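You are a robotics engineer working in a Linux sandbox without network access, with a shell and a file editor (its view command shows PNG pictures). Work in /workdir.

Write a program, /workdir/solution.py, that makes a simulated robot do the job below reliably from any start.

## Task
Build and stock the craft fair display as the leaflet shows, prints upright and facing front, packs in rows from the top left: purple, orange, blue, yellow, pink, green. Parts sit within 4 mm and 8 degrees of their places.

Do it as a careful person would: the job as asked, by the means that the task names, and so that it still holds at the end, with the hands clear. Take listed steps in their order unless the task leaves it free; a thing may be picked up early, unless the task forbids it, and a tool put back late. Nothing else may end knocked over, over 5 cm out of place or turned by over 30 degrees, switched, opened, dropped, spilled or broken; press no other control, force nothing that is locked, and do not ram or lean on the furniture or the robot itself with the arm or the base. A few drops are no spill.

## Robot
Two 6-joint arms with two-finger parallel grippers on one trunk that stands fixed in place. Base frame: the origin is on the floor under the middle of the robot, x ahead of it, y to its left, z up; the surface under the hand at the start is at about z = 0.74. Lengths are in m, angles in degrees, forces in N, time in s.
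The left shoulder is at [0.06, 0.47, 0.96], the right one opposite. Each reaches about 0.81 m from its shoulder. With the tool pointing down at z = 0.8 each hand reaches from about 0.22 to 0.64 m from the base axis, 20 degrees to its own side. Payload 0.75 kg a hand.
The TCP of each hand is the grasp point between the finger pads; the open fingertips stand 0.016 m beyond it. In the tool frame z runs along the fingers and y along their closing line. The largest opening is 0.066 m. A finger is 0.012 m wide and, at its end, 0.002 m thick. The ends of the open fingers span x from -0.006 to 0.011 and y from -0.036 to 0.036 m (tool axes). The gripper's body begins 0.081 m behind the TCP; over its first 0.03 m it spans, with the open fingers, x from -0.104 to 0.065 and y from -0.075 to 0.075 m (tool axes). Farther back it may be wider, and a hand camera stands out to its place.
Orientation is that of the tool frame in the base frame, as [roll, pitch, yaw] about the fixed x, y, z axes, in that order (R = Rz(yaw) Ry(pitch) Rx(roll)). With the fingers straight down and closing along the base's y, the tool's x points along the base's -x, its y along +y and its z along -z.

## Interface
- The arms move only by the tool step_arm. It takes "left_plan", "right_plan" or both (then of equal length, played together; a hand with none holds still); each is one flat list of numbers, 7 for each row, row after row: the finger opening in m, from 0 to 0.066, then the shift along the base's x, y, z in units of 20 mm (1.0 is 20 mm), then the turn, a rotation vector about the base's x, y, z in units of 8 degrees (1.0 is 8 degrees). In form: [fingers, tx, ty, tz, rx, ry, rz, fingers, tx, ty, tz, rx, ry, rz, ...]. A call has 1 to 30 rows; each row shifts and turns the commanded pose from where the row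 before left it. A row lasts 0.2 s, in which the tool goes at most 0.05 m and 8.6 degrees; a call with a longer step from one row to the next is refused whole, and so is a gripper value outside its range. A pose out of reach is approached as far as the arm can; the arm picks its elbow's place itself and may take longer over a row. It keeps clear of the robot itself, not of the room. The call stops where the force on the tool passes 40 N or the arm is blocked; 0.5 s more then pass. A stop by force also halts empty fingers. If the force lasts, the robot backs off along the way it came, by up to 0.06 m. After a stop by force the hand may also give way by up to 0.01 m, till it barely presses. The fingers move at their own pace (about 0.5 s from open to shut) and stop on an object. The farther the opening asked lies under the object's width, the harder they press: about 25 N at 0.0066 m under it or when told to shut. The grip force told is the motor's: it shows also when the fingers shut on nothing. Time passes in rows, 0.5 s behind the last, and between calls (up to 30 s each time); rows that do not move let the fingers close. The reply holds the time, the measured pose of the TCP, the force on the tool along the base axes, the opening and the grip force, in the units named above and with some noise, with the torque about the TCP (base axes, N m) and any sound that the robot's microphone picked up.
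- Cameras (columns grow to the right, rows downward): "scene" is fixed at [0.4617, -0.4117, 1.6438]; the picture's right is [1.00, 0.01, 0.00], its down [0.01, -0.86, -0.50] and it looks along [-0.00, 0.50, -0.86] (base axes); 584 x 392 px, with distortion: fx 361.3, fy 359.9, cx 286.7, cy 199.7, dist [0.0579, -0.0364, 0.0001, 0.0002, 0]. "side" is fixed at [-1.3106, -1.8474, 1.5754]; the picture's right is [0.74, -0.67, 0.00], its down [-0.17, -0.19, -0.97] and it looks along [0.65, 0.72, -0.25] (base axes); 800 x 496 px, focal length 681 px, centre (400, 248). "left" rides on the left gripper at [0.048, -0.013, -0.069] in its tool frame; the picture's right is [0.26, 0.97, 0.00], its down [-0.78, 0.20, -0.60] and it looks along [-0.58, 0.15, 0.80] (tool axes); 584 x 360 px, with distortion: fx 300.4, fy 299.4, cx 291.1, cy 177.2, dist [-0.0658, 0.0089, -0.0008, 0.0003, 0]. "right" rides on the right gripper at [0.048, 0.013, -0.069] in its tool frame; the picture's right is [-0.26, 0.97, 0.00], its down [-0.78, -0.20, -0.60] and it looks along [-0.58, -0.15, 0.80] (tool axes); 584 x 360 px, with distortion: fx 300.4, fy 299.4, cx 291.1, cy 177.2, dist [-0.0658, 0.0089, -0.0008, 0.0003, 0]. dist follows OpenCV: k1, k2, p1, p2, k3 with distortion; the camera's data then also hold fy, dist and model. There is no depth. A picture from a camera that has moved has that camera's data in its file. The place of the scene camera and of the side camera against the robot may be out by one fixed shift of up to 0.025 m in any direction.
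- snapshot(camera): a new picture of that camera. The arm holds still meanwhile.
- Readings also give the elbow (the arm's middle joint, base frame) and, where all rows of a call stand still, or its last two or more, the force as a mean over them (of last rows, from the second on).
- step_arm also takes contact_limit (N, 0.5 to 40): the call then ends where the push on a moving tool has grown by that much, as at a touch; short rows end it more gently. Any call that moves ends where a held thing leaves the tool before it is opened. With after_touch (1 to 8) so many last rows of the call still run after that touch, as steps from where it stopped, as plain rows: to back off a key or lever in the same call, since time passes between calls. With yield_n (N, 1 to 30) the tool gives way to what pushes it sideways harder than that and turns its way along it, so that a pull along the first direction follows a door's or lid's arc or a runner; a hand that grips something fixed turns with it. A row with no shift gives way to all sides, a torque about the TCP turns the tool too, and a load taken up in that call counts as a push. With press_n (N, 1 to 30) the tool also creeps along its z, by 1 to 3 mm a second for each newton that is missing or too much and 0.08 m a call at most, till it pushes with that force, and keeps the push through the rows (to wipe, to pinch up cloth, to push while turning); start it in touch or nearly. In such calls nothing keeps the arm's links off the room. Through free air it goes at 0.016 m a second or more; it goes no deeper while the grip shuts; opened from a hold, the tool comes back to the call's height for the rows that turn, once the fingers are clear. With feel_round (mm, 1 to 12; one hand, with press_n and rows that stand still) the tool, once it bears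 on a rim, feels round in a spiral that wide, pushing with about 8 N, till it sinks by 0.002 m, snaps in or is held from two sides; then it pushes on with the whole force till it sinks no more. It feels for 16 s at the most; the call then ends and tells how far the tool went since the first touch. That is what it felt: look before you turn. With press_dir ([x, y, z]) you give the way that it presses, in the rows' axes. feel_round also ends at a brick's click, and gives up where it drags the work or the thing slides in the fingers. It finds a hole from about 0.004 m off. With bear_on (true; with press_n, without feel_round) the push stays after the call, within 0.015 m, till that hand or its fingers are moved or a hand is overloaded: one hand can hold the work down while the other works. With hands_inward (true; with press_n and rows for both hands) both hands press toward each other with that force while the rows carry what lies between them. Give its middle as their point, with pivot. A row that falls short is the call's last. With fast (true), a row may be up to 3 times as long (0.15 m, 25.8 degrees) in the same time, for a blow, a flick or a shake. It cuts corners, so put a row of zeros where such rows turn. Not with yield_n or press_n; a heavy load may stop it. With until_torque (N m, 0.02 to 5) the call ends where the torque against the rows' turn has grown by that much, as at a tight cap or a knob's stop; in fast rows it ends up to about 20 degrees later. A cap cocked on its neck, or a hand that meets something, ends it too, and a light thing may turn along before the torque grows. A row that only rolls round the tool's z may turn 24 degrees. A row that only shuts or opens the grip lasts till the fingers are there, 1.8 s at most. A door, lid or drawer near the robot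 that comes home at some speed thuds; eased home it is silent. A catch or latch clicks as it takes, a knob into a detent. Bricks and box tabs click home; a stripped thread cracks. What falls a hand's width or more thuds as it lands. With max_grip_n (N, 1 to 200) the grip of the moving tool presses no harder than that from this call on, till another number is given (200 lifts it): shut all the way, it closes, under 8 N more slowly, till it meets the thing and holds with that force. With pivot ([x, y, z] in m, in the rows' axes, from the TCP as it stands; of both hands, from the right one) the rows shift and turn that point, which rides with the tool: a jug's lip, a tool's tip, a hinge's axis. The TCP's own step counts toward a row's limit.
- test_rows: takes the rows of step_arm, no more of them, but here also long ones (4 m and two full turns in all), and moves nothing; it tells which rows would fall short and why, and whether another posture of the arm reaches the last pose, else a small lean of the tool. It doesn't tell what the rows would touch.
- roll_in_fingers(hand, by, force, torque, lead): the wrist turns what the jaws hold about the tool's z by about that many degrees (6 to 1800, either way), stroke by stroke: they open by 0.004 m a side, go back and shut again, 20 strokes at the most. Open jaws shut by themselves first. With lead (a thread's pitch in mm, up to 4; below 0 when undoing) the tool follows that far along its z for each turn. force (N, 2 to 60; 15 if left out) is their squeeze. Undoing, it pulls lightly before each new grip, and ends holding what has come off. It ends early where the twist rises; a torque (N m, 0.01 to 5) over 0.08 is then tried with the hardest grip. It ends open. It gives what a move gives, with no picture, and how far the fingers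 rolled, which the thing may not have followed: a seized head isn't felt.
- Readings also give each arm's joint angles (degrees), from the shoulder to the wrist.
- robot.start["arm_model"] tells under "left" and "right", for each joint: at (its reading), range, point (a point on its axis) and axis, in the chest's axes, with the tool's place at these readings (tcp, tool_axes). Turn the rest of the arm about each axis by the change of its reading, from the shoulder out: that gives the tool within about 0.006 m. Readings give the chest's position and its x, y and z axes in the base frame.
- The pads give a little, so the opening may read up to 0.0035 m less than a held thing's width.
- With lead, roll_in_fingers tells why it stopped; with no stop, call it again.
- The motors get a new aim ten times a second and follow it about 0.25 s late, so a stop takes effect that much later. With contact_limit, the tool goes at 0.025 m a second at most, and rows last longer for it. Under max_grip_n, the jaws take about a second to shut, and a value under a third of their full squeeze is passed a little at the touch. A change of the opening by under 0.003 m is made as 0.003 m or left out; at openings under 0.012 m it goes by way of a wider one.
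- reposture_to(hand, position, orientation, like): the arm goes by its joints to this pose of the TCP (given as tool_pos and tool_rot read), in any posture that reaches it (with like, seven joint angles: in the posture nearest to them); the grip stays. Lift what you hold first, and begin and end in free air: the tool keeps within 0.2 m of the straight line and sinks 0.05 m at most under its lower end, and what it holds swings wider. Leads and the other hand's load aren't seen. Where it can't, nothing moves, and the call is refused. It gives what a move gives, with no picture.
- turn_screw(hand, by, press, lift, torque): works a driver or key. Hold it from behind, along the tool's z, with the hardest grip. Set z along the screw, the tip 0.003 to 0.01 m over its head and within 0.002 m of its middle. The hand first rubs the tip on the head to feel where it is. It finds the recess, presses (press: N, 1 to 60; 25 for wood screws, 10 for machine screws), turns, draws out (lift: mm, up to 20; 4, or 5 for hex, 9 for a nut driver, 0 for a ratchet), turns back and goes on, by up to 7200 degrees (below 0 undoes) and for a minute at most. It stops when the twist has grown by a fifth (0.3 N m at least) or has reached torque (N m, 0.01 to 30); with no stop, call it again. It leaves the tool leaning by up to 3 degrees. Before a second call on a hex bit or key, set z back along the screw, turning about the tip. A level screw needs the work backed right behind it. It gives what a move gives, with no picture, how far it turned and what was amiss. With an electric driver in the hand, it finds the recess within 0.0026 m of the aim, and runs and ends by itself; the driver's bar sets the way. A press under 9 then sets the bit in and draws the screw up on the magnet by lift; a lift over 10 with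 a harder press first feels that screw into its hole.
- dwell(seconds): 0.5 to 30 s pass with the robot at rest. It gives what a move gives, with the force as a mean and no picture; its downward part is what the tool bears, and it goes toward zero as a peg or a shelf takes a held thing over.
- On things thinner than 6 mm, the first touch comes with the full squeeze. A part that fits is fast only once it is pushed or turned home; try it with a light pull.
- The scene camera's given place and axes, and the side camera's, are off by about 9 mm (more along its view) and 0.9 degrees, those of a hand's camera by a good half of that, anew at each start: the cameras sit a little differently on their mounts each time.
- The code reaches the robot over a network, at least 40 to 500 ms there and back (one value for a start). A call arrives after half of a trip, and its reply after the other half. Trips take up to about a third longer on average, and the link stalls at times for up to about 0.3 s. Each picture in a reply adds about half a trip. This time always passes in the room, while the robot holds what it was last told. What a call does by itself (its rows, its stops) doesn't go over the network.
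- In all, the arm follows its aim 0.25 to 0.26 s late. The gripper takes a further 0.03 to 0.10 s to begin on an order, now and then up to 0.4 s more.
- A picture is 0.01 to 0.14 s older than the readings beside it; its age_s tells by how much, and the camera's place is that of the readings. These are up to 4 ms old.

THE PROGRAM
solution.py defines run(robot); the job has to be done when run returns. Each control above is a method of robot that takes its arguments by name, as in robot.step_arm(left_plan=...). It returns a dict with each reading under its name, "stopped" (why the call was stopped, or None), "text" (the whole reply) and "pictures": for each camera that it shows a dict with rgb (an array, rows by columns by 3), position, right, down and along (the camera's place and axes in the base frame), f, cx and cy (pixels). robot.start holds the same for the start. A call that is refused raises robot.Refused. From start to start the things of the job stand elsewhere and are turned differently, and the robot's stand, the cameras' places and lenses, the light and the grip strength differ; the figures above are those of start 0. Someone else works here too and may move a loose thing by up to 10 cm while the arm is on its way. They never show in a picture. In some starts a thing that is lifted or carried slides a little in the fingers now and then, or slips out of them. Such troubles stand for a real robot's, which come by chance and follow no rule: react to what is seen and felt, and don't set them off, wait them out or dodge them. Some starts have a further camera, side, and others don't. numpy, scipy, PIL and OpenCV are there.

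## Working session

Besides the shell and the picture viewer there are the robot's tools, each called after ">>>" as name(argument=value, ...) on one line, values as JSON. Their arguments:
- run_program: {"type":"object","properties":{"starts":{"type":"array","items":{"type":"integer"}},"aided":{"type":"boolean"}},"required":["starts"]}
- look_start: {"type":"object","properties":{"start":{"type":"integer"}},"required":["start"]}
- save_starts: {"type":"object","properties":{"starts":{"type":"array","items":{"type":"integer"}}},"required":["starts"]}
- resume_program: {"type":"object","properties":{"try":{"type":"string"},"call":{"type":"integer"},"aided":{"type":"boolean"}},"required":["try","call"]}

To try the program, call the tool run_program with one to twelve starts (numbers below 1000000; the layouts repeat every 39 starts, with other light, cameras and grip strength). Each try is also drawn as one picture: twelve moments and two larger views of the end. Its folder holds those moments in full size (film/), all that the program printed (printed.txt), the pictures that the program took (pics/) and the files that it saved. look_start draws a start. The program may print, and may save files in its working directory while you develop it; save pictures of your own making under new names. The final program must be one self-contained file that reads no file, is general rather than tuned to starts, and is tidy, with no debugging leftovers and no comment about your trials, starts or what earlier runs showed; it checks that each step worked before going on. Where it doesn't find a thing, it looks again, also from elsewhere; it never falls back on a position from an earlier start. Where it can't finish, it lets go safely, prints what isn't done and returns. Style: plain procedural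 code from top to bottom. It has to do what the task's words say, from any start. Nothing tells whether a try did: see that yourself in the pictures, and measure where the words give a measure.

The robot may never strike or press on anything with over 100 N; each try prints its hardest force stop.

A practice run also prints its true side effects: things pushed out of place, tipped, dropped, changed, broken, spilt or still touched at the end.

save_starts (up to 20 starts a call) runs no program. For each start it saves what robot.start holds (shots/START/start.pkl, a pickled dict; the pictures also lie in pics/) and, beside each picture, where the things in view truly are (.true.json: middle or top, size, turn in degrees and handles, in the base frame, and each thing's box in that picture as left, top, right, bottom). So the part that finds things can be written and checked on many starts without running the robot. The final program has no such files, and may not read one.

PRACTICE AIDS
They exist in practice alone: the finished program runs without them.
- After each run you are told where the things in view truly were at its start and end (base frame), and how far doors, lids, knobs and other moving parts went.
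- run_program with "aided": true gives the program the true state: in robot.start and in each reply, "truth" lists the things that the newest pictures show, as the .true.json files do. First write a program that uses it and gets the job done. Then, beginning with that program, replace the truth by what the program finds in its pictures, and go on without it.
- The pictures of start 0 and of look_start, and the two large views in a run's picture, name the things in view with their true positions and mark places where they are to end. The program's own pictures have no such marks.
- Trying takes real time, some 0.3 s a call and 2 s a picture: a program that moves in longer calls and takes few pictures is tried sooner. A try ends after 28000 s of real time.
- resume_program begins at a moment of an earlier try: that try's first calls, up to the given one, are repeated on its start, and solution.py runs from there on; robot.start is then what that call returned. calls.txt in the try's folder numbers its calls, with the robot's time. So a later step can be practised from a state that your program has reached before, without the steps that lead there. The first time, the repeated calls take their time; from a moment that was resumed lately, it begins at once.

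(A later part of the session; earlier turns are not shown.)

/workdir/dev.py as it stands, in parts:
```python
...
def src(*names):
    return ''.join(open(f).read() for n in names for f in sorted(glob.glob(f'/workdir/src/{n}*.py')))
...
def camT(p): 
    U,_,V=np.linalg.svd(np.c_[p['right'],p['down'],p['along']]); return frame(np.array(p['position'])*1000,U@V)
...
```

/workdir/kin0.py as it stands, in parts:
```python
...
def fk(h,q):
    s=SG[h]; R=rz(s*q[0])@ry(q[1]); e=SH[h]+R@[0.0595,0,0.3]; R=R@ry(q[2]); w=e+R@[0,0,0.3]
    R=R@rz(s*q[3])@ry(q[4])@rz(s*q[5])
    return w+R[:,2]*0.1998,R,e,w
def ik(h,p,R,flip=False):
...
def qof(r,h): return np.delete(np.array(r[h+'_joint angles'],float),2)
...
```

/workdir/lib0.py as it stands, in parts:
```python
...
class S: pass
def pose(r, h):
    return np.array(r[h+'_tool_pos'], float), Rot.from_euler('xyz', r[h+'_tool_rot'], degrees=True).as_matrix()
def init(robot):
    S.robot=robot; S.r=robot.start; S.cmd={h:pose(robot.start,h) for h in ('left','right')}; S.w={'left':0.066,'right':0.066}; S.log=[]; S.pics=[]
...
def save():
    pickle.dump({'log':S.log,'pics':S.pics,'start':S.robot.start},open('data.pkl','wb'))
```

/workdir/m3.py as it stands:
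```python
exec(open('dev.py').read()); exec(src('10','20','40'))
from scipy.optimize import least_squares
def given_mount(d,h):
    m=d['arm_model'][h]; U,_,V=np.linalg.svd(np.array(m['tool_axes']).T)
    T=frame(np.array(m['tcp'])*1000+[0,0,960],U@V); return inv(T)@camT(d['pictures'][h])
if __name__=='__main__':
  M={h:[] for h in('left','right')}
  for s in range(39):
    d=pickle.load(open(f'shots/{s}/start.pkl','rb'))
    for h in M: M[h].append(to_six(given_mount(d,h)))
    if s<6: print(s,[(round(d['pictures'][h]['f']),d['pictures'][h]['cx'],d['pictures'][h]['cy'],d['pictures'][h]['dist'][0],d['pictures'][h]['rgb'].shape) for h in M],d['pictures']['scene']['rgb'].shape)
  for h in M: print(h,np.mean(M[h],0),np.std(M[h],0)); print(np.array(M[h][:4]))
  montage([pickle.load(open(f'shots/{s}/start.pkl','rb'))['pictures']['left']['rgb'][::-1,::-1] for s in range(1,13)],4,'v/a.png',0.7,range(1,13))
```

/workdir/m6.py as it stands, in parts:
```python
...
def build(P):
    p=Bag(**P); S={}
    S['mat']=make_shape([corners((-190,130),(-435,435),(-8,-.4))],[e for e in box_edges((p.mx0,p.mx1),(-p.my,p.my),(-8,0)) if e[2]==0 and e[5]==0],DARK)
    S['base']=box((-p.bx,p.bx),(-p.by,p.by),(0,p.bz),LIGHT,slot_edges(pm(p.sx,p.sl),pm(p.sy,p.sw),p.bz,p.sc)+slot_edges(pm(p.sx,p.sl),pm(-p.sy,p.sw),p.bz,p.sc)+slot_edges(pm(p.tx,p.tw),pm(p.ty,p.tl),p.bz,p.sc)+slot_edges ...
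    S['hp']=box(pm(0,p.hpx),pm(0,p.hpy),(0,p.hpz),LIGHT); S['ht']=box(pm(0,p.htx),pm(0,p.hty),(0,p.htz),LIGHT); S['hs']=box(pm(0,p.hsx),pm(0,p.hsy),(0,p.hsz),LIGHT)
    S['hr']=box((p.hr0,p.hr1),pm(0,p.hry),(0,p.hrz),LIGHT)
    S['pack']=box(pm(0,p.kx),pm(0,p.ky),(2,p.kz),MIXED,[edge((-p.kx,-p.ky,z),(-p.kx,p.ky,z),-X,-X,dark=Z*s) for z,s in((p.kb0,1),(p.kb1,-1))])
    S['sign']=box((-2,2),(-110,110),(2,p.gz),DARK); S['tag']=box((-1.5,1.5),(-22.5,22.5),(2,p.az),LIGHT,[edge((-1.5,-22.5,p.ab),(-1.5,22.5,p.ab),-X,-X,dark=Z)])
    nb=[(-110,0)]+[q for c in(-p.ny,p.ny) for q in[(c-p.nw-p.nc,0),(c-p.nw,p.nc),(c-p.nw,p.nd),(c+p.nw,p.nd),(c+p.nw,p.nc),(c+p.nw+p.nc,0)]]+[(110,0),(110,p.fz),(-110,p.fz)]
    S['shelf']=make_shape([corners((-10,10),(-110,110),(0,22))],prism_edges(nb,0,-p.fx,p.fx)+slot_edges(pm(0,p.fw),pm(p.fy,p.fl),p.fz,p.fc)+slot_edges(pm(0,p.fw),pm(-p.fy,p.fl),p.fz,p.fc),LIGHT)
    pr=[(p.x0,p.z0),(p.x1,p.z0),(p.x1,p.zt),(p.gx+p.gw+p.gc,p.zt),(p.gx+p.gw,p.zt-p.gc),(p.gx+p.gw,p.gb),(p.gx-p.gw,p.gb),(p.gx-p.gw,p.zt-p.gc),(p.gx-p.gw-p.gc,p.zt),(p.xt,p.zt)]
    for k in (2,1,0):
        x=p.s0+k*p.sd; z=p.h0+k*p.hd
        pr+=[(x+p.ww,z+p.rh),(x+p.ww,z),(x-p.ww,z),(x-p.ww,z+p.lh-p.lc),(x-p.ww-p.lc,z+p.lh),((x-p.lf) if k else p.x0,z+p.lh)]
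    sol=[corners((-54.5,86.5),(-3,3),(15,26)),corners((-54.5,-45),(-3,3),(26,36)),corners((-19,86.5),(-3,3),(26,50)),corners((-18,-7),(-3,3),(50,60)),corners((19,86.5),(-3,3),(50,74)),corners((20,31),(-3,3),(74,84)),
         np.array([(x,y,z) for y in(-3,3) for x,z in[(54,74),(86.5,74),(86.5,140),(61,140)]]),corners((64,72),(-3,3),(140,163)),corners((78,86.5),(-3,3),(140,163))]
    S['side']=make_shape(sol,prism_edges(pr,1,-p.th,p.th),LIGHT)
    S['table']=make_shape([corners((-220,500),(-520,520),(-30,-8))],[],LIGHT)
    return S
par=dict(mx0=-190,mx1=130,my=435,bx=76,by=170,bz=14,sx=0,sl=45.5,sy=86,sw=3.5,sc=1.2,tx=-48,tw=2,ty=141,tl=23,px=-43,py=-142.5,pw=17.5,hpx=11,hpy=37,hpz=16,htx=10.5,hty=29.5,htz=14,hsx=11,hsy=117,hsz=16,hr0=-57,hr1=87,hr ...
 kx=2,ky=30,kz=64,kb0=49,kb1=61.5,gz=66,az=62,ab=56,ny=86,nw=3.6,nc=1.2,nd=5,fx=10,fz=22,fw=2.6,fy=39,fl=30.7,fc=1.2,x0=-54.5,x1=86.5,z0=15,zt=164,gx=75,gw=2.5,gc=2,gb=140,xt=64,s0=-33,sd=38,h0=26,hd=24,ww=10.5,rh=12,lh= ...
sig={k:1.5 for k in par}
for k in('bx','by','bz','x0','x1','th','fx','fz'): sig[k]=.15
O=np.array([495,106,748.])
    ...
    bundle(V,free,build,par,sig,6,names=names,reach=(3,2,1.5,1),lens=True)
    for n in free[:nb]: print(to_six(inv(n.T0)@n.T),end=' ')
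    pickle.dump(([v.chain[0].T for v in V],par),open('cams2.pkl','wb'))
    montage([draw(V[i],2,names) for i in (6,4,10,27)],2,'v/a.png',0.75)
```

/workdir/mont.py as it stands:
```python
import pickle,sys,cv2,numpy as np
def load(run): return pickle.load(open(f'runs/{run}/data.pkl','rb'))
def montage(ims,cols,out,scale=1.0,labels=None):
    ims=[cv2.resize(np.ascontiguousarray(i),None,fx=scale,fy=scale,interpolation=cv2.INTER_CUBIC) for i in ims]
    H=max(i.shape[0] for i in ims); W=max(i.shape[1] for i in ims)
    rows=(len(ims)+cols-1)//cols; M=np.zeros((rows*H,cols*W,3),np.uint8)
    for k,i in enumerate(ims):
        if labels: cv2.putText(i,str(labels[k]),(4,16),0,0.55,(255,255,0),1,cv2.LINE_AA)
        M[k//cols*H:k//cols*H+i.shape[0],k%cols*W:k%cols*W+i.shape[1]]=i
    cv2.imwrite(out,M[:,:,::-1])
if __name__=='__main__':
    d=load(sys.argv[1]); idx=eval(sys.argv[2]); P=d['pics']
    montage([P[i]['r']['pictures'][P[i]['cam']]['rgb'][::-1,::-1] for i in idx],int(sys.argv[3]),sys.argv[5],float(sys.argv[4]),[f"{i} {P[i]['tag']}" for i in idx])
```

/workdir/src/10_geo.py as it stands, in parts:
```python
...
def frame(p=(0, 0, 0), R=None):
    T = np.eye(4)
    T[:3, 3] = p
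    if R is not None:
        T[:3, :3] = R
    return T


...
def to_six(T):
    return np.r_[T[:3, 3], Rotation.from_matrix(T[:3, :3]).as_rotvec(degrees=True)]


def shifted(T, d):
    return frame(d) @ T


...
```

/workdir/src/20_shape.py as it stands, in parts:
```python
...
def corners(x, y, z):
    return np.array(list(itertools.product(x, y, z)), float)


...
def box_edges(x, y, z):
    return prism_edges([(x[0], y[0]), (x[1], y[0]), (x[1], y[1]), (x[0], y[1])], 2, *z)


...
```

View /workdir/v/a.png

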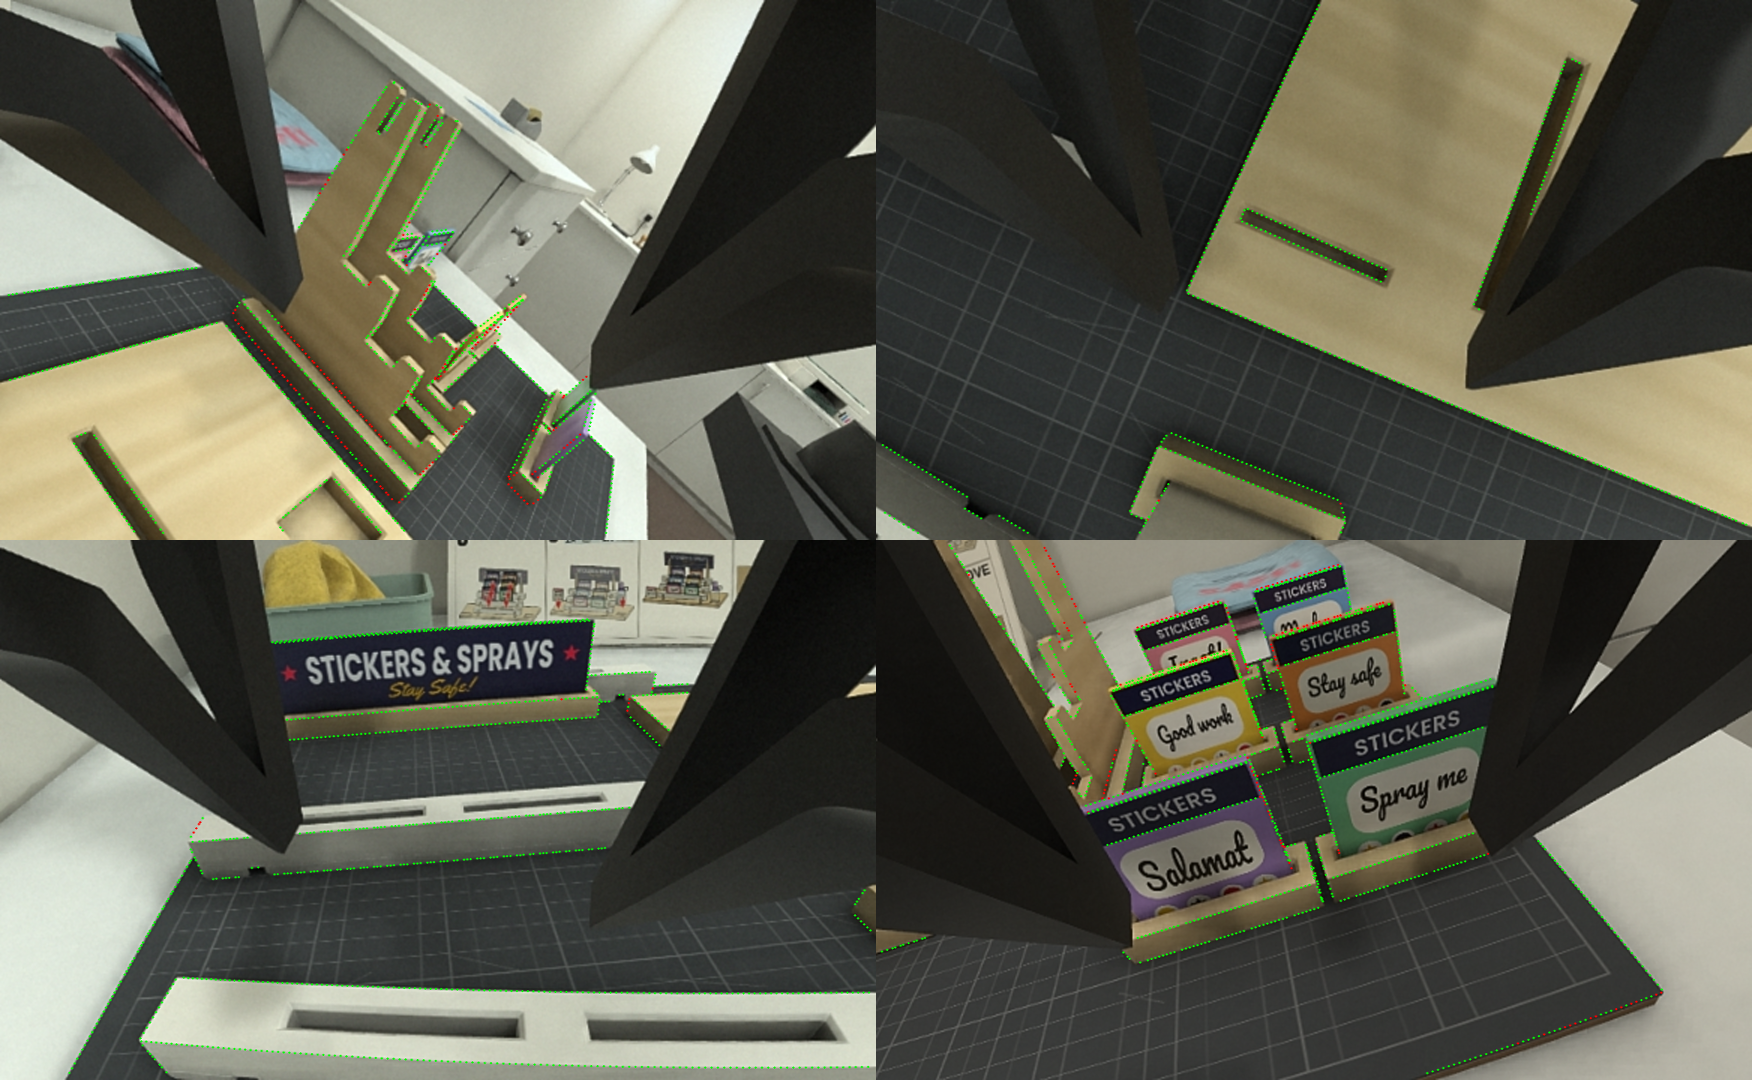

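```bash
cd /workdir; sed -i "s/^exec(open('m3.py').read().replace(\"__name__=='__main__'\",\"0\"))/exec(open('m3.py').read().split('if __name__')[0])/" m5.py; sed -i "1s/.*/exec(open('m5.py').read().rsplit('if __name__',1)[0])/" m6.py
python3 - <<'E'
s=open('m6.py').read()
s=s.replace("corners((-10,10),(-110,110),(0,22))","corners((-10,10),(-110,110),(0,p.fz))")
s=s.replace("box_edges((p.mx0,p.mx1),(-p.my,p.my),(-8,0)) if e[2]==0 and e[5]==0","box_edges((p.mx0,p.mx1),(-p.my,p.my),(-8,p.mz)) if e[2]>-4 and e[5]>-4")
s=s.replace("par=dict(mx0","par=dict(mz=0.4,mx0").replace("sy=86","sy=85").replace("hpz=16","hpz=14").replace("hry=12,hrz=15","hry=14,hrz=14").replace("z0=15","z0=14").replace("ny=86","ny=85").replace("pw=17.5","pw=18").replace("sc=1.2","sc=1.5").replace("fc=1.2","fc=1.5").replace("fy=39,fl=30.7","fy=39,fl=31")
s=s.replace("sig[k]=.15","sig[k]=.02\nsig['x0']=sig['x1']=.5")
s=s.replace("    for n in free[:nb]: print(to_six(inv(n.T0)@n.T),end=' ')\n","")
open('m6.py','w').write(s)
E
python3 m6.py | tail -2
cat > m7.py <<'E'
exec(open('m6.py').read().rsplit('if __name__',1)[0]); exec(open('lib0.py').read()); exec(open('kin0.py').read())
np.set_printoptions(precision=2,suppress=True,linewidth=200)
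from scipy.optimize import least_squares
d=load('006_start0'); P=d['pics']; C,_=pickle.load(open('cams2.pkl','rb'))
def F(h,q): p,R,_,_=fk(h,q); return frame(p*1000,R)
for h in('left','right'):
    G=given_mount(d['start'],h)
    for i,p in enumerate(P):
        if p['cam']!=h: continue
        Tr=camT(p['r']['pictures'][h])@inv(G); Tt=shifted(C[i],O); q=ik(h,Tr[:3,3]/1000,Tr[:3,:3]); 
        qt=least_squares(lambda x:to_six(inv(Tt)@F(h,x)),q).x
        print(h[0],i,q.round(0),'dq',qt-q,'dp',Tt[:3,3]-Tr[:3,3])
E
python3 m7.py
```

```text
found 0.92 rms 0.244
mz=-0.77±0.04, mx0=-190.04±0.03, mx1=130.13±0.06, my=435.24±0.03, bx=75.94±0.01, by=169.95±0.02, bz=13.82±0.02, sx=-0.07±0.06, sl=45.59±0.06, sy=85.03±0.02, sw=3.48±0.02, sc=1.63±0.03, tx=-48.02±0.03, tw=2.05±0.02, ty=141.00±0.09, tl=23.52±0.08, px=-42.46±0.04, py=-142.17±0.04, pw=18.18±0.03, hpx=11.01±0.01, hpy=36.93±0.02, hpz=13.52±0.04, htx=10.50±0.02, hty=29.53±0.03, htz=13.60±0.06, hsx=11.10±0.06, hsy=117.08±0.07, hsz=15.25±0.04, hr0=-57.01±0.03, hr1=87.09±0.09, hry=13.96±0.02, hrz=13.51±0.04, kx=1.99±0.01, ky=29.72±0.02, kz=63.21±0.04, kb0=49.58±0.05, kb1=62.86±0.05, gz=65.41±0.06, az=61.65±0.08, ab=55.25±0.09, ny=85.06±0.13, nw=3.78±0.13, nc=1.83±0.39, nd=4.99±0.10, fx=10.04±0.01, fz=21.92±0.02, fw=2.76±0.01, fy=40.03±0.05, fl=31.07±0.05, fc=1.53±0.03, x0=-54.93±0.08, x1=86.02±0.09, z0=13.27±0.20, zt=163.62±0.08, gx=75.13±0.10, gw=2.51±0.03, gc=2.00±1.50, gb=139.80±0.16, xt=64.20±0.11, s0=-33.02±0.08, sd=38.06±0.03, h0=25.54±0.06, hd=23.99±0.04, ww=10.64±0.03, rh=13.94±0.31, lh=10.03±0.06, lc=2.00±1.50, lf=24.06±0.06, th=2.98±0.01
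l 0 [26. 25. 90. 23. 69. 14.] dq [-0.77  0.39 -0.6   1.65  1.04 -3.12] dp [ 1.3  -0.01  2.08]
l 1 [ 23.  33.  92.  20.  56. -46.] dq [-0.67  0.38 -0.52  1.93  0.84 -3.19] dp [ 1.04 -0.9   0.96]
l 2 [26. 45. 69. 22. 83. 25.] dq [-0.68  0.52 -0.95  1.5   1.25 -2.89] dp [1.55 0.01 2.55]
l 3 [29. 22. 76. 29. 86. 30.] dq [-0.84  0.3  -0.46  1.58  1.06 -3.14] dp [0.9  1.51 2.91]
l 4 [20. 43. 80. 24. 81. 20.] dq [-0.67  0.62 -1.02  1.5   1.3  -2.89] dp [ 2.08 -0.76  2.21]
l 5 [ 30.  57.  43.  45.  78. -68.] dq [-0.65  0.18 -0.38  1.9   1.04 -2.97] dp [0.72 1.54 4.87]
l 6 [ 35.  48.  54.  42.  70. -41.] dq [-0.67  0.29 -0.58  1.9   1.11 -2.96] dp [1.22 0.98 4.28]
l 7 [ 40.  57.  37.  27.  57. -50.] dq [-0.72  0.13 -0.37  2.11  0.96 -3.11] dp [0.91 2.26 2.48]
l 8 [ 45.  56.  41.  20.  66. -49.] dq [-0.68  0.24 -0.59  1.98  0.98 -2.94] dp [0.55 1.07 2.36]
l 9 [ 1. 24. 98. 13. 82.  3.] dq [-0.69  0.64 -0.86  1.45  1.05 -2.95] dp [ 1.91 -0.73  1.24]
l 10 [ 15.  -3. 146. -22.  20.  17.] dq [-1.01  0.8  -0.72  1.78  0.5  -3.37] dp [ 1.86  3.22 -1.87]
l 11 [-22.  35.  96.  37.  94. -23.] dq [-0.44  0.64 -1.04  1.44  1.09 -2.57] dp [4.9  0.66 3.27]
l 12 [ 16.  10. 129. -52.  20.  38.] dq [-0.76  0.71 -0.69  0.34  0.67 -1.59] dp [ 2.59  6.26 -1.96]
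l 13 [-2. 27. 84. 18. 75. -6.] dq [-0.56  0.63 -0.91  1.44  1.03 -2.72] dp [ 1.66 -0.42  1.06]
l 14 [19. 30. 91. -3. 50. 18.] dq [-0.67  0.53 -0.7   1.56  0.79 -2.88] dp [ 0.76  1.45 -1.61]
l 15 [ 34.  19. 106.  10.  69.   1.] dq [-0.83  0.47 -0.75  1.64  1.13 -3.15] dp [ 0.79 -1.02  1.55]
l 16 [ 38.   2. 137.  -3.  27. -17.] dq [-0.99  0.41 -0.52  2.35  0.69 -3.86] dp [ 1.46  1.21 -0.72]
l 17 [  8.  25. 134.  69.  70. -77.] dq [-0.64  0.56 -0.93  1.53  1.4  -2.65] dp [ 8.89 -1.67  4.51]
l 18 [ 30.  14. 108.  37.  75.  31.] dq [-0.93  0.48 -0.72  1.49  1.42 -3.16] dp [ 2.68 -0.53  4.06]
l 19 [ 18.  42.  86.  34. 106. -43.] dq [-0.63  0.51 -0.9   1.57  1.27 -2.8 ] dp [ 3.7  -1.    4.29]
l 20 [ 15.  28. 108.  60.  76.  83.] dq [-0.72  0.62 -0.91  1.37  1.59 -2.86] dp [5.07 0.06 5.09]
r 21 [46. 50. 55. 15. 70. 16.] dq [-1.5  -1.05  1.75  4.55 -1.32 -3.01] dp [ 1.78 -0.2   5.61]
r 22 [47. 30. 71. 29. 65. 40.] dq [-1.51 -0.79  0.95  4.49 -0.67 -2.9 ] dp [ 3.63 -0.33  9.3 ]
r 23 [  4.  57.  52.  58. 114. -23.] dq [-1.76 -0.53  0.94  4.2  -0.4  -3.38] dp [ 8.06 -6.58 11.71]
r 24 [ 32.   8. 115.   3.  31. -43.] dq [-1.85 -0.6   0.93  5.31 -1.08 -3.82] dp [ 1.87 -4.89  1.46]
r 25 [47. 22. 94. -6. 48. 46.] dq [-1.49 -0.69  1.03  4.32 -1.09 -2.68] dp [-0.22 -2.53  0.44]
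r 26 [ 30.  45.  40.  29. 100.  55.] dq [-1.64 -0.97  1.61  4.34 -0.97 -3.31] dp [ 2.06 -1.43  8.66]
r 27 [ 42.   5. 134.  -8.  23.  45.] dq [-1.58 -0.42  0.7   4.07 -1.01 -2.53] dp [ 1.19 -3.66  0.03]
r 28 [22. 25. 80. 18. 89. 22.] dq [-1.71 -0.47  0.71  4.37 -0.73 -3.14] dp [2.14 2.39 5.05]
r 29 [22. 31. 94. 25. 82. 21.] dq [-1.66 -0.29  0.43  4.29 -0.47 -3.05] dp [4.82 4.19 5.48]
r 30 [ -3.  35.  95.  50.  88. -28.] dq [-1.81 -0.13  0.25  4.29 -0.27 -3.1 ] dp [11.96 -3.62  8.6 ]
```

```bash
cd /workdir
cat > e5.py <<'E'
def qcmd(h,q,n=1,still=1):
    p0,R0=S.cmd[h]; rows=[]; q0=S.q[h]
    for i in range(1,n+1):
        p,R,_,_=fk(h,q0+(q-q0)*i/n); rows.append([0.066,*((p-p0)/.02),*(Rot.from_matrix(R@R0.T).as_rotvec(degrees=True)/8)]); p0,R0=p,R
    rows+=[[0.066,0,0,0,0,0,0]]*still
    r=S.robot.step_arm(**{h+'_plan':[float(x) for row in rows for x in row]}); S.r=r; S.cmd[h]=(p,R); S.q[h]=q.copy()
    S.log.append({'h':h,'qc':q.copy(),'q':qof(r,h),'pose':pose(r,h),'F':r[h+'_ft_force'],'M':r[h+'_moment'],'n':n,'t':r['clock']})
def run(robot):
    init(robot); S.q={h:ik(h,*S.cmd[h]) for h in S.cmd}
    qcmd('right',np.array([0,-10,100,0,90,0.]),25)
    for h,q0 in (('left',np.array([28,35,65,30,70,20.])),('right',np.array([30,10,100,-20,50,40.]))):
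        qcmd(h,q0-4,25); qcmd(h,q0,5); q=q0.copy()
        for d,n in ((0.1,15),(-0.2,28),(0.2,28)):
            for i in range(n): q=q+d; qcmd(h,q,still=0)
        for d,n in ((-6,2),(6,2),(-6,6),(6,6),(-6,20),(6,20)):
            q=q+d; qcmd(h,q,n,still=0); qcmd(h,q,still=2)
        qcmd(h,np.array([0,-10,100,0,90,0.]),25)
    save()
E
cat lib0.py kin0.py e5.py > solution.py
```

```text
(no output)
```

>>> run_program(starts=[3])

```text
start 3: the program crashed; ended at 79 s after 75 calls; force stops 0; side effects: none; picture: runs/008_start3/film.png
truly, at the start (base frame, m): stepped side middle [0.511, -0.149, 0.831], turned -90.0 degrees; stepped side middle [0.511, -0.197, 0.831], turned -90.0 degrees; slotted shelf middle [0.341, 0.382, 0.759], turned 113.0 degrees; slotted shelf middle [0.435, 0.368, 0.759], turned -90.0 degrees; slotted shelf middle [0.49, 0.366, 0.759], turned -92.0 degrees; navy sign middle [0.58, 0.366, 0.782], turned -90.0 degrees; pink sticker pack middle [0.57, -0.259, 0.781], turned -90.0 degrees; green sticker pack middle [0.38, -0.337, 0.781], turned -90.0 degrees; blue sticker pack middle [0.57, -0.337, 0.781], turned -90.0 degrees; yellow sticker pack middle [0.475, -0.259, 0.781], turned -90.0 degrees; purple sticker pack middle [0.38, -0.259, 0.781], turned -90.0 degrees; orange sticker pack middle [0.475, -0.337, 0.781], turned -90.0 degrees; price tag middle [0.365, 0.186, 0.78], turned -90.0 degrees; purple tester spray middle [0.317, -0.085, 0.799], turned -83.0 degrees; display board middle [0.465, 0.056, 0.752], turned -90.0 degrees; display base middle [0.495, 0.056, 0.755], turned -90.0 degrees
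truly, at the end (base frame, m): stepped side middle [0.511, -0.149, 0.831], turned -90.0 degrees; stepped side middle [0.511, -0.197, 0.831], turned -90.0 degrees; slotted shelf middle [0.341, 0.382, 0.759], turned 113.0 degrees; slotted shelf middle [0.435, 0.368, 0.759], turned -90.0 degrees; slotted shelf middle [0.49, 0.366, 0.759], turned -92.0 degrees; navy sign middle [0.58, 0.366, 0.782], turned -90.0 degrees; pink sticker pack middle [0.57, -0.259, 0.781], turned -90.0 degrees; green sticker pack middle [0.38, -0.337, 0.781], turned -90.0 degrees; blue sticker pack middle [0.57, -0.337, 0.781], turned -90.0 degrees; yellow sticker pack middle [0.475, -0.259, 0.781], turned -90.0 degrees; purple sticker pack middle [0.38, -0.259, 0.781], turned -90.0 degrees; orange sticker pack middle [0.475, -0.337, 0.781], turned -90.0 degrees; price tag middle [0.365, 0.186, 0.78], turned -90.0 degrees; purple tester spray middle [0.317, -0.085, 0.799], turned -83.0 degrees; display base middle [0.495, 0.056, 0.755], turned -90.0 degrees; display board middle [0.465, 0.056, 0.752], turned -90.0 degrees
Traceback (most recent call last):
  File "solution.py", line 102, in run
    q=q+d; qcmd(h,q,n,still=0); qcmd(h,q,still=2)
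           ~~~~^^^^^^^^^^^^^^^
  File "solution.py", line 92, in qcmd
    r=S.robot.step_arm(**{h+'_plan':[float(x) for row in rows for x in row]}); S.r=r; S.cmd[h]=(p,R); S.q[h]=q.copy()
Refused: row 1 steps farther than a row can; nothing moved
```

```bash
cd /workdir; sed -i 's/((-6,2),(6,2),(-6,6),(6,6),(-6,20),(6,20))/((-6,4),(6,4),(-6,8),(6,8),(-6,24),(6,24))/' e5.py; cat lib0.py kin0.py e5.py > solution.py
```

```text
(no output)
```

>>> run_program(starts=[3])

```text
start 3: the program ran to its end; ended at 214 s after 173 calls; force stops 0; side effects: none; picture: runs/009_start3/film.png
truly, at the start (base frame, m): stepped side middle [0.511, -0.149, 0.831], turned -90.0 degrees; stepped side middle [0.511, -0.197, 0.831], turned -90.0 degrees; slotted shelf middle [0.341, 0.382, 0.759], turned 113.0 degrees; slotted shelf middle [0.435, 0.368, 0.759], turned -90.0 degrees; slotted shelf middle [0.49, 0.366, 0.759], turned -92.0 degrees; navy sign middle [0.58, 0.366, 0.782], turned -90.0 degrees; pink sticker pack middle [0.57, -0.259, 0.781], turned -90.0 degrees; green sticker pack middle [0.38, -0.337, 0.781], turned -90.0 degrees; blue sticker pack middle [0.57, -0.337, 0.781], turned -90.0 degrees; yellow sticker pack middle [0.475, -0.259, 0.781], turned -90.0 degrees; purple sticker pack middle [0.38, -0.259, 0.781], turned -90.0 degrees; orange sticker pack middle [0.475, -0.337, 0.781], turned -90.0 degrees; price tag middle [0.365, 0.186, 0.78], turned -90.0 degrees; purple tester spray middle [0.317, -0.085, 0.799], turned -83.0 degrees; display board middle [0.465, 0.056, 0.752], turned -90.0 degrees; display base middle [0.495, 0.056, 0.755], turned -90.0 degrees
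truly, at the end (base frame, m): stepped side middle [0.511, -0.149, 0.831], turned -90.0 degrees; stepped side middle [0.511, -0.197, 0.831], turned -90.0 degrees; slotted shelf middle [0.341, 0.382, 0.759], turned 113.0 degrees; slotted shelf middle [0.435, 0.368, 0.759], turned -90.0 degrees; slotted shelf middle [0.49, 0.366, 0.759], turned -92.0 degrees; navy sign middle [0.58, 0.366, 0.782], turned -90.0 degrees; pink sticker pack middle [0.57, -0.259, 0.781], turned -90.0 degrees; green sticker pack middle [0.38, -0.337, 0.781], turned -90.0 degrees; blue sticker pack middle [0.57, -0.337, 0.781], turned -90.0 degrees; yellow sticker pack middle [0.475, -0.259, 0.781], turned -90.0 degrees; purple sticker pack middle [0.38, -0.259, 0.781], turned -90.0 degrees; orange sticker pack middle [0.475, -0.337, 0.781], turned -90.0 degrees; price tag middle [0.365, 0.186, 0.78], turned -90.0 degrees; purple tester spray middle [0.317, -0.085, 0.799], turned -83.0 degrees
```

```bash
cd /workdir && ls && cat src/10_geo.py src/20_shape.py
```

```text
ba.py
cams1.pkl
cams2.pkl
dev.py
e1.py
e2.py
e3.py
e4.py
e5.py
finger.pkl
kin0.py
lay.py
lib0.py
m1.py
m2.py
m3.py
m4.py
m5.py
m6.py
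m7.py
mont.py
pics
runs
shots
solution.py
src
start0
up.py
v
import itertools
from types import SimpleNamespace as Bag

import cv2
import numpy as np
from scipy.spatial import ConvexHull
from scipy.spatial.transform import Rotation

# ---------------------------------------------------------------- rigid motions (mm, 4x4)

X, Y, Z = np.eye(3)


def unit(v):
    v = np.asarray(v, float)
    return v / (np.linalg.norm(v, axis=-1, keepdims=True) + 1e-12)


def turn(axis, degrees):
    return cv2.Rodrigues(np.asarray(axis, float) * np.radians(degrees))[0]


def frame(p=(0, 0, 0), R=None):
    T = np.eye(4)
    T[:3, 3] = p
    if R is not None:
        T[:3, :3] = R
    return T


def inv(T):
    return frame(-T[:3, :3].T @ T[:3, 3], T[:3, :3].T)


def put(T, points):
    return np.asarray(points, float) @ T[:3, :3].T + T[:3, 3]


def from_six(v):
    """A shift in mm and a rotation vector in degrees, as a frame."""
    return frame(v[:3], turn(v[3:], 1.0))


def to_six(T):
    return np.r_[T[:3, 3], Rotation.from_matrix(T[:3, :3]).as_rotvec(degrees=True)]


def shifted(T, d):
    return frame(d) @ T


def between(A, B, s):
    return A @ from_six(s * to_six(inv(A) @ B))


def gap(A, B):
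    """Distance and angle between two frames."""
    v = to_six(inv(A) @ B)
    return np.linalg.norm(v[:3]), np.linalg.norm(v[3:])


# ---------------------------------------------------------------- shapes: convex solids and edges

SPACING = 1.5
DARK, MIXED, LIGHT = -1, 0, 1


def corners(x, y, z):
    return np.array(list(itertools.product(x, y, z)), float)


def edge(a, b, n1, n2, dark=(0, 0, 0), lift=(0, 0, 0), rule=0):
    """An edge between two faces. dark points to its darker side, if known; lift leads out of the solid.
    rule 0: seen with either face; 1: with the first; 2: with the first while the second is turned away."""
    return np.r_[a, b, unit(n1), unit(n2), dark, lift, rule].astype(float)


def prism_edges(profile, axis, lo, hi):
    """Edges of a counter-clockwise profile drawn out along an axis; the profile uses the two other axes."""
    u, v = [np.eye(3)[i] for i in range(3) if i != axis]
    w = np.eye(3)[axis]
    points = [a * u + b * v for a, b in profile]
    normals = []
    for a, b in zip(points, points[1:] + points[:1]):
        normals.append(unit(((b - a) @ v) * u - ((b - a) @ u) * v))
    out = []
    for i, (a, b) in enumerate(zip(points, points[1:] + points[:1])):
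        out.append(edge(a + lo * w, b + lo * w, normals[i], -w))
        out.append(edge(a + hi * w, b + hi * w, normals[i], w))
        if normals[i] @ normals[i - 1] < 0.5:
            out.append(edge(a + lo * w, a + hi * w, normals[i], normals[i - 1]))
    return out


def box_edges(x, y, z):
    return prism_edges([(x[0], y[0]), (x[1], y[0]), (x[1], y[1]), (x[0], y[1])], 2, *z)


def slot_edges(x, y, top, chamfer):
    """The rim of a chamfered slot in a level face."""
    out = []
    ring = np.array([(x[0], y[0], top), (x[1], y[0], top), (x[1], y[1], top), (x[0], y[1], top)], float)
    for a, b in zip(ring, np.roll(ring, -1, 0)):
        inward = np.cross(Z, unit(b - a))
        slope = inward + Z
        out.append(edge(a - chamfer * Z, b - chamfer * Z, slope, inward, inward, chamfer * Z, rule=1))
        out.append(edge(a - chamfer * inward, b - chamfer * inward, Z, slope, inward, rule=2))
    return out


def make_shape(solids, edges, tone):
    """solids: the corner points of each convex piece."""
    hulls = [np.unique(ConvexHull(s).equations.round(5), axis=0) for s in solids]
    planes = np.tile([0, 0, 1, -1e6], (len(hulls), max(map(len, hulls)), 1)).astype(np.float32)
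    for row, hull in zip(planes, hulls):
        row[:len(hull)] = hull
    edges = np.array(edges).reshape(-1, 19)
    length = np.linalg.norm(edges[:, 3:6] - edges[:, :3], axis=1)
    count = np.maximum(1, np.round(length / SPACING)).astype(int)
    index = np.repeat(np.arange(len(edges)), count)
    share = (np.arange(len(index)) - np.repeat(np.cumsum(count) - count, count) + 0.5) / count[index]
    e = edges[index]
    points = np.vstack(solids)
    centre = (points.min(0) + points.max(0)) / 2
    return Bag(solids=solids, planes=planes, tone=tone, centre=centre, half=points.max(0) - centre,
               radius=np.linalg.norm(points - centre, axis=1).max(), index=index,
               p=e[:, :3] + share[:, None] * (e[:, 3:6] - e[:, :3]), along=unit(e[:, 3:6] - e[:, :3]),
               end=np.minimum(share, 1 - share) * length[index], n1=e[:, 6:9], n2=e[:, 9:12],
               dark=e[:, 12:15], lift=e[:, 15:18] + 0.25 * unit(e[:, 6:9] + e[:, 9:12]), rule=e[:, 18])


def ray_hits(shape, origin, rays):
    """For each ray origin + t * ray, the t at which it enters the shape (inf if it misses)."""
    out = np.full(len(rays), np.inf)
    to = shape.centre - origin
    ahead = np.maximum(unit(rays) @ to, 0)
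    near = np.flatnonzero(to @ to - ahead ** 2 < shape.radius ** 2)
    if len(near):
        normals = shape.planes[..., :3]
        rate = (normals.reshape(-1, 3) @ rays[near].T.astype(np.float32)).reshape(*normals.shape[:2], -1)
        rate[np.abs(rate) < 1e-7] = 1e-7
        t = -(normals @ origin + shape.planes[..., 3]).astype(np.float32)[..., None] / rate
        enter = np.where(rate < 0, t, -np.inf).max(1)
        leave = np.where(rate > 0, t, np.inf).min(1)
        out[near] = np.where((enter < leave) & (enter > 0), enter, np.inf).min(0)
    return out


def distance_to(shape, points):
    """Signed distance of points from a shape; near its corners it comes out a little short."""
    heights = shape.planes[..., :3].reshape(-1, 3) @ points.T.astype(np.float32)
    return (heights.reshape(*shape.planes.shape[:2], -1) + shape.planes[..., 3:]).max(1).min(0)
```

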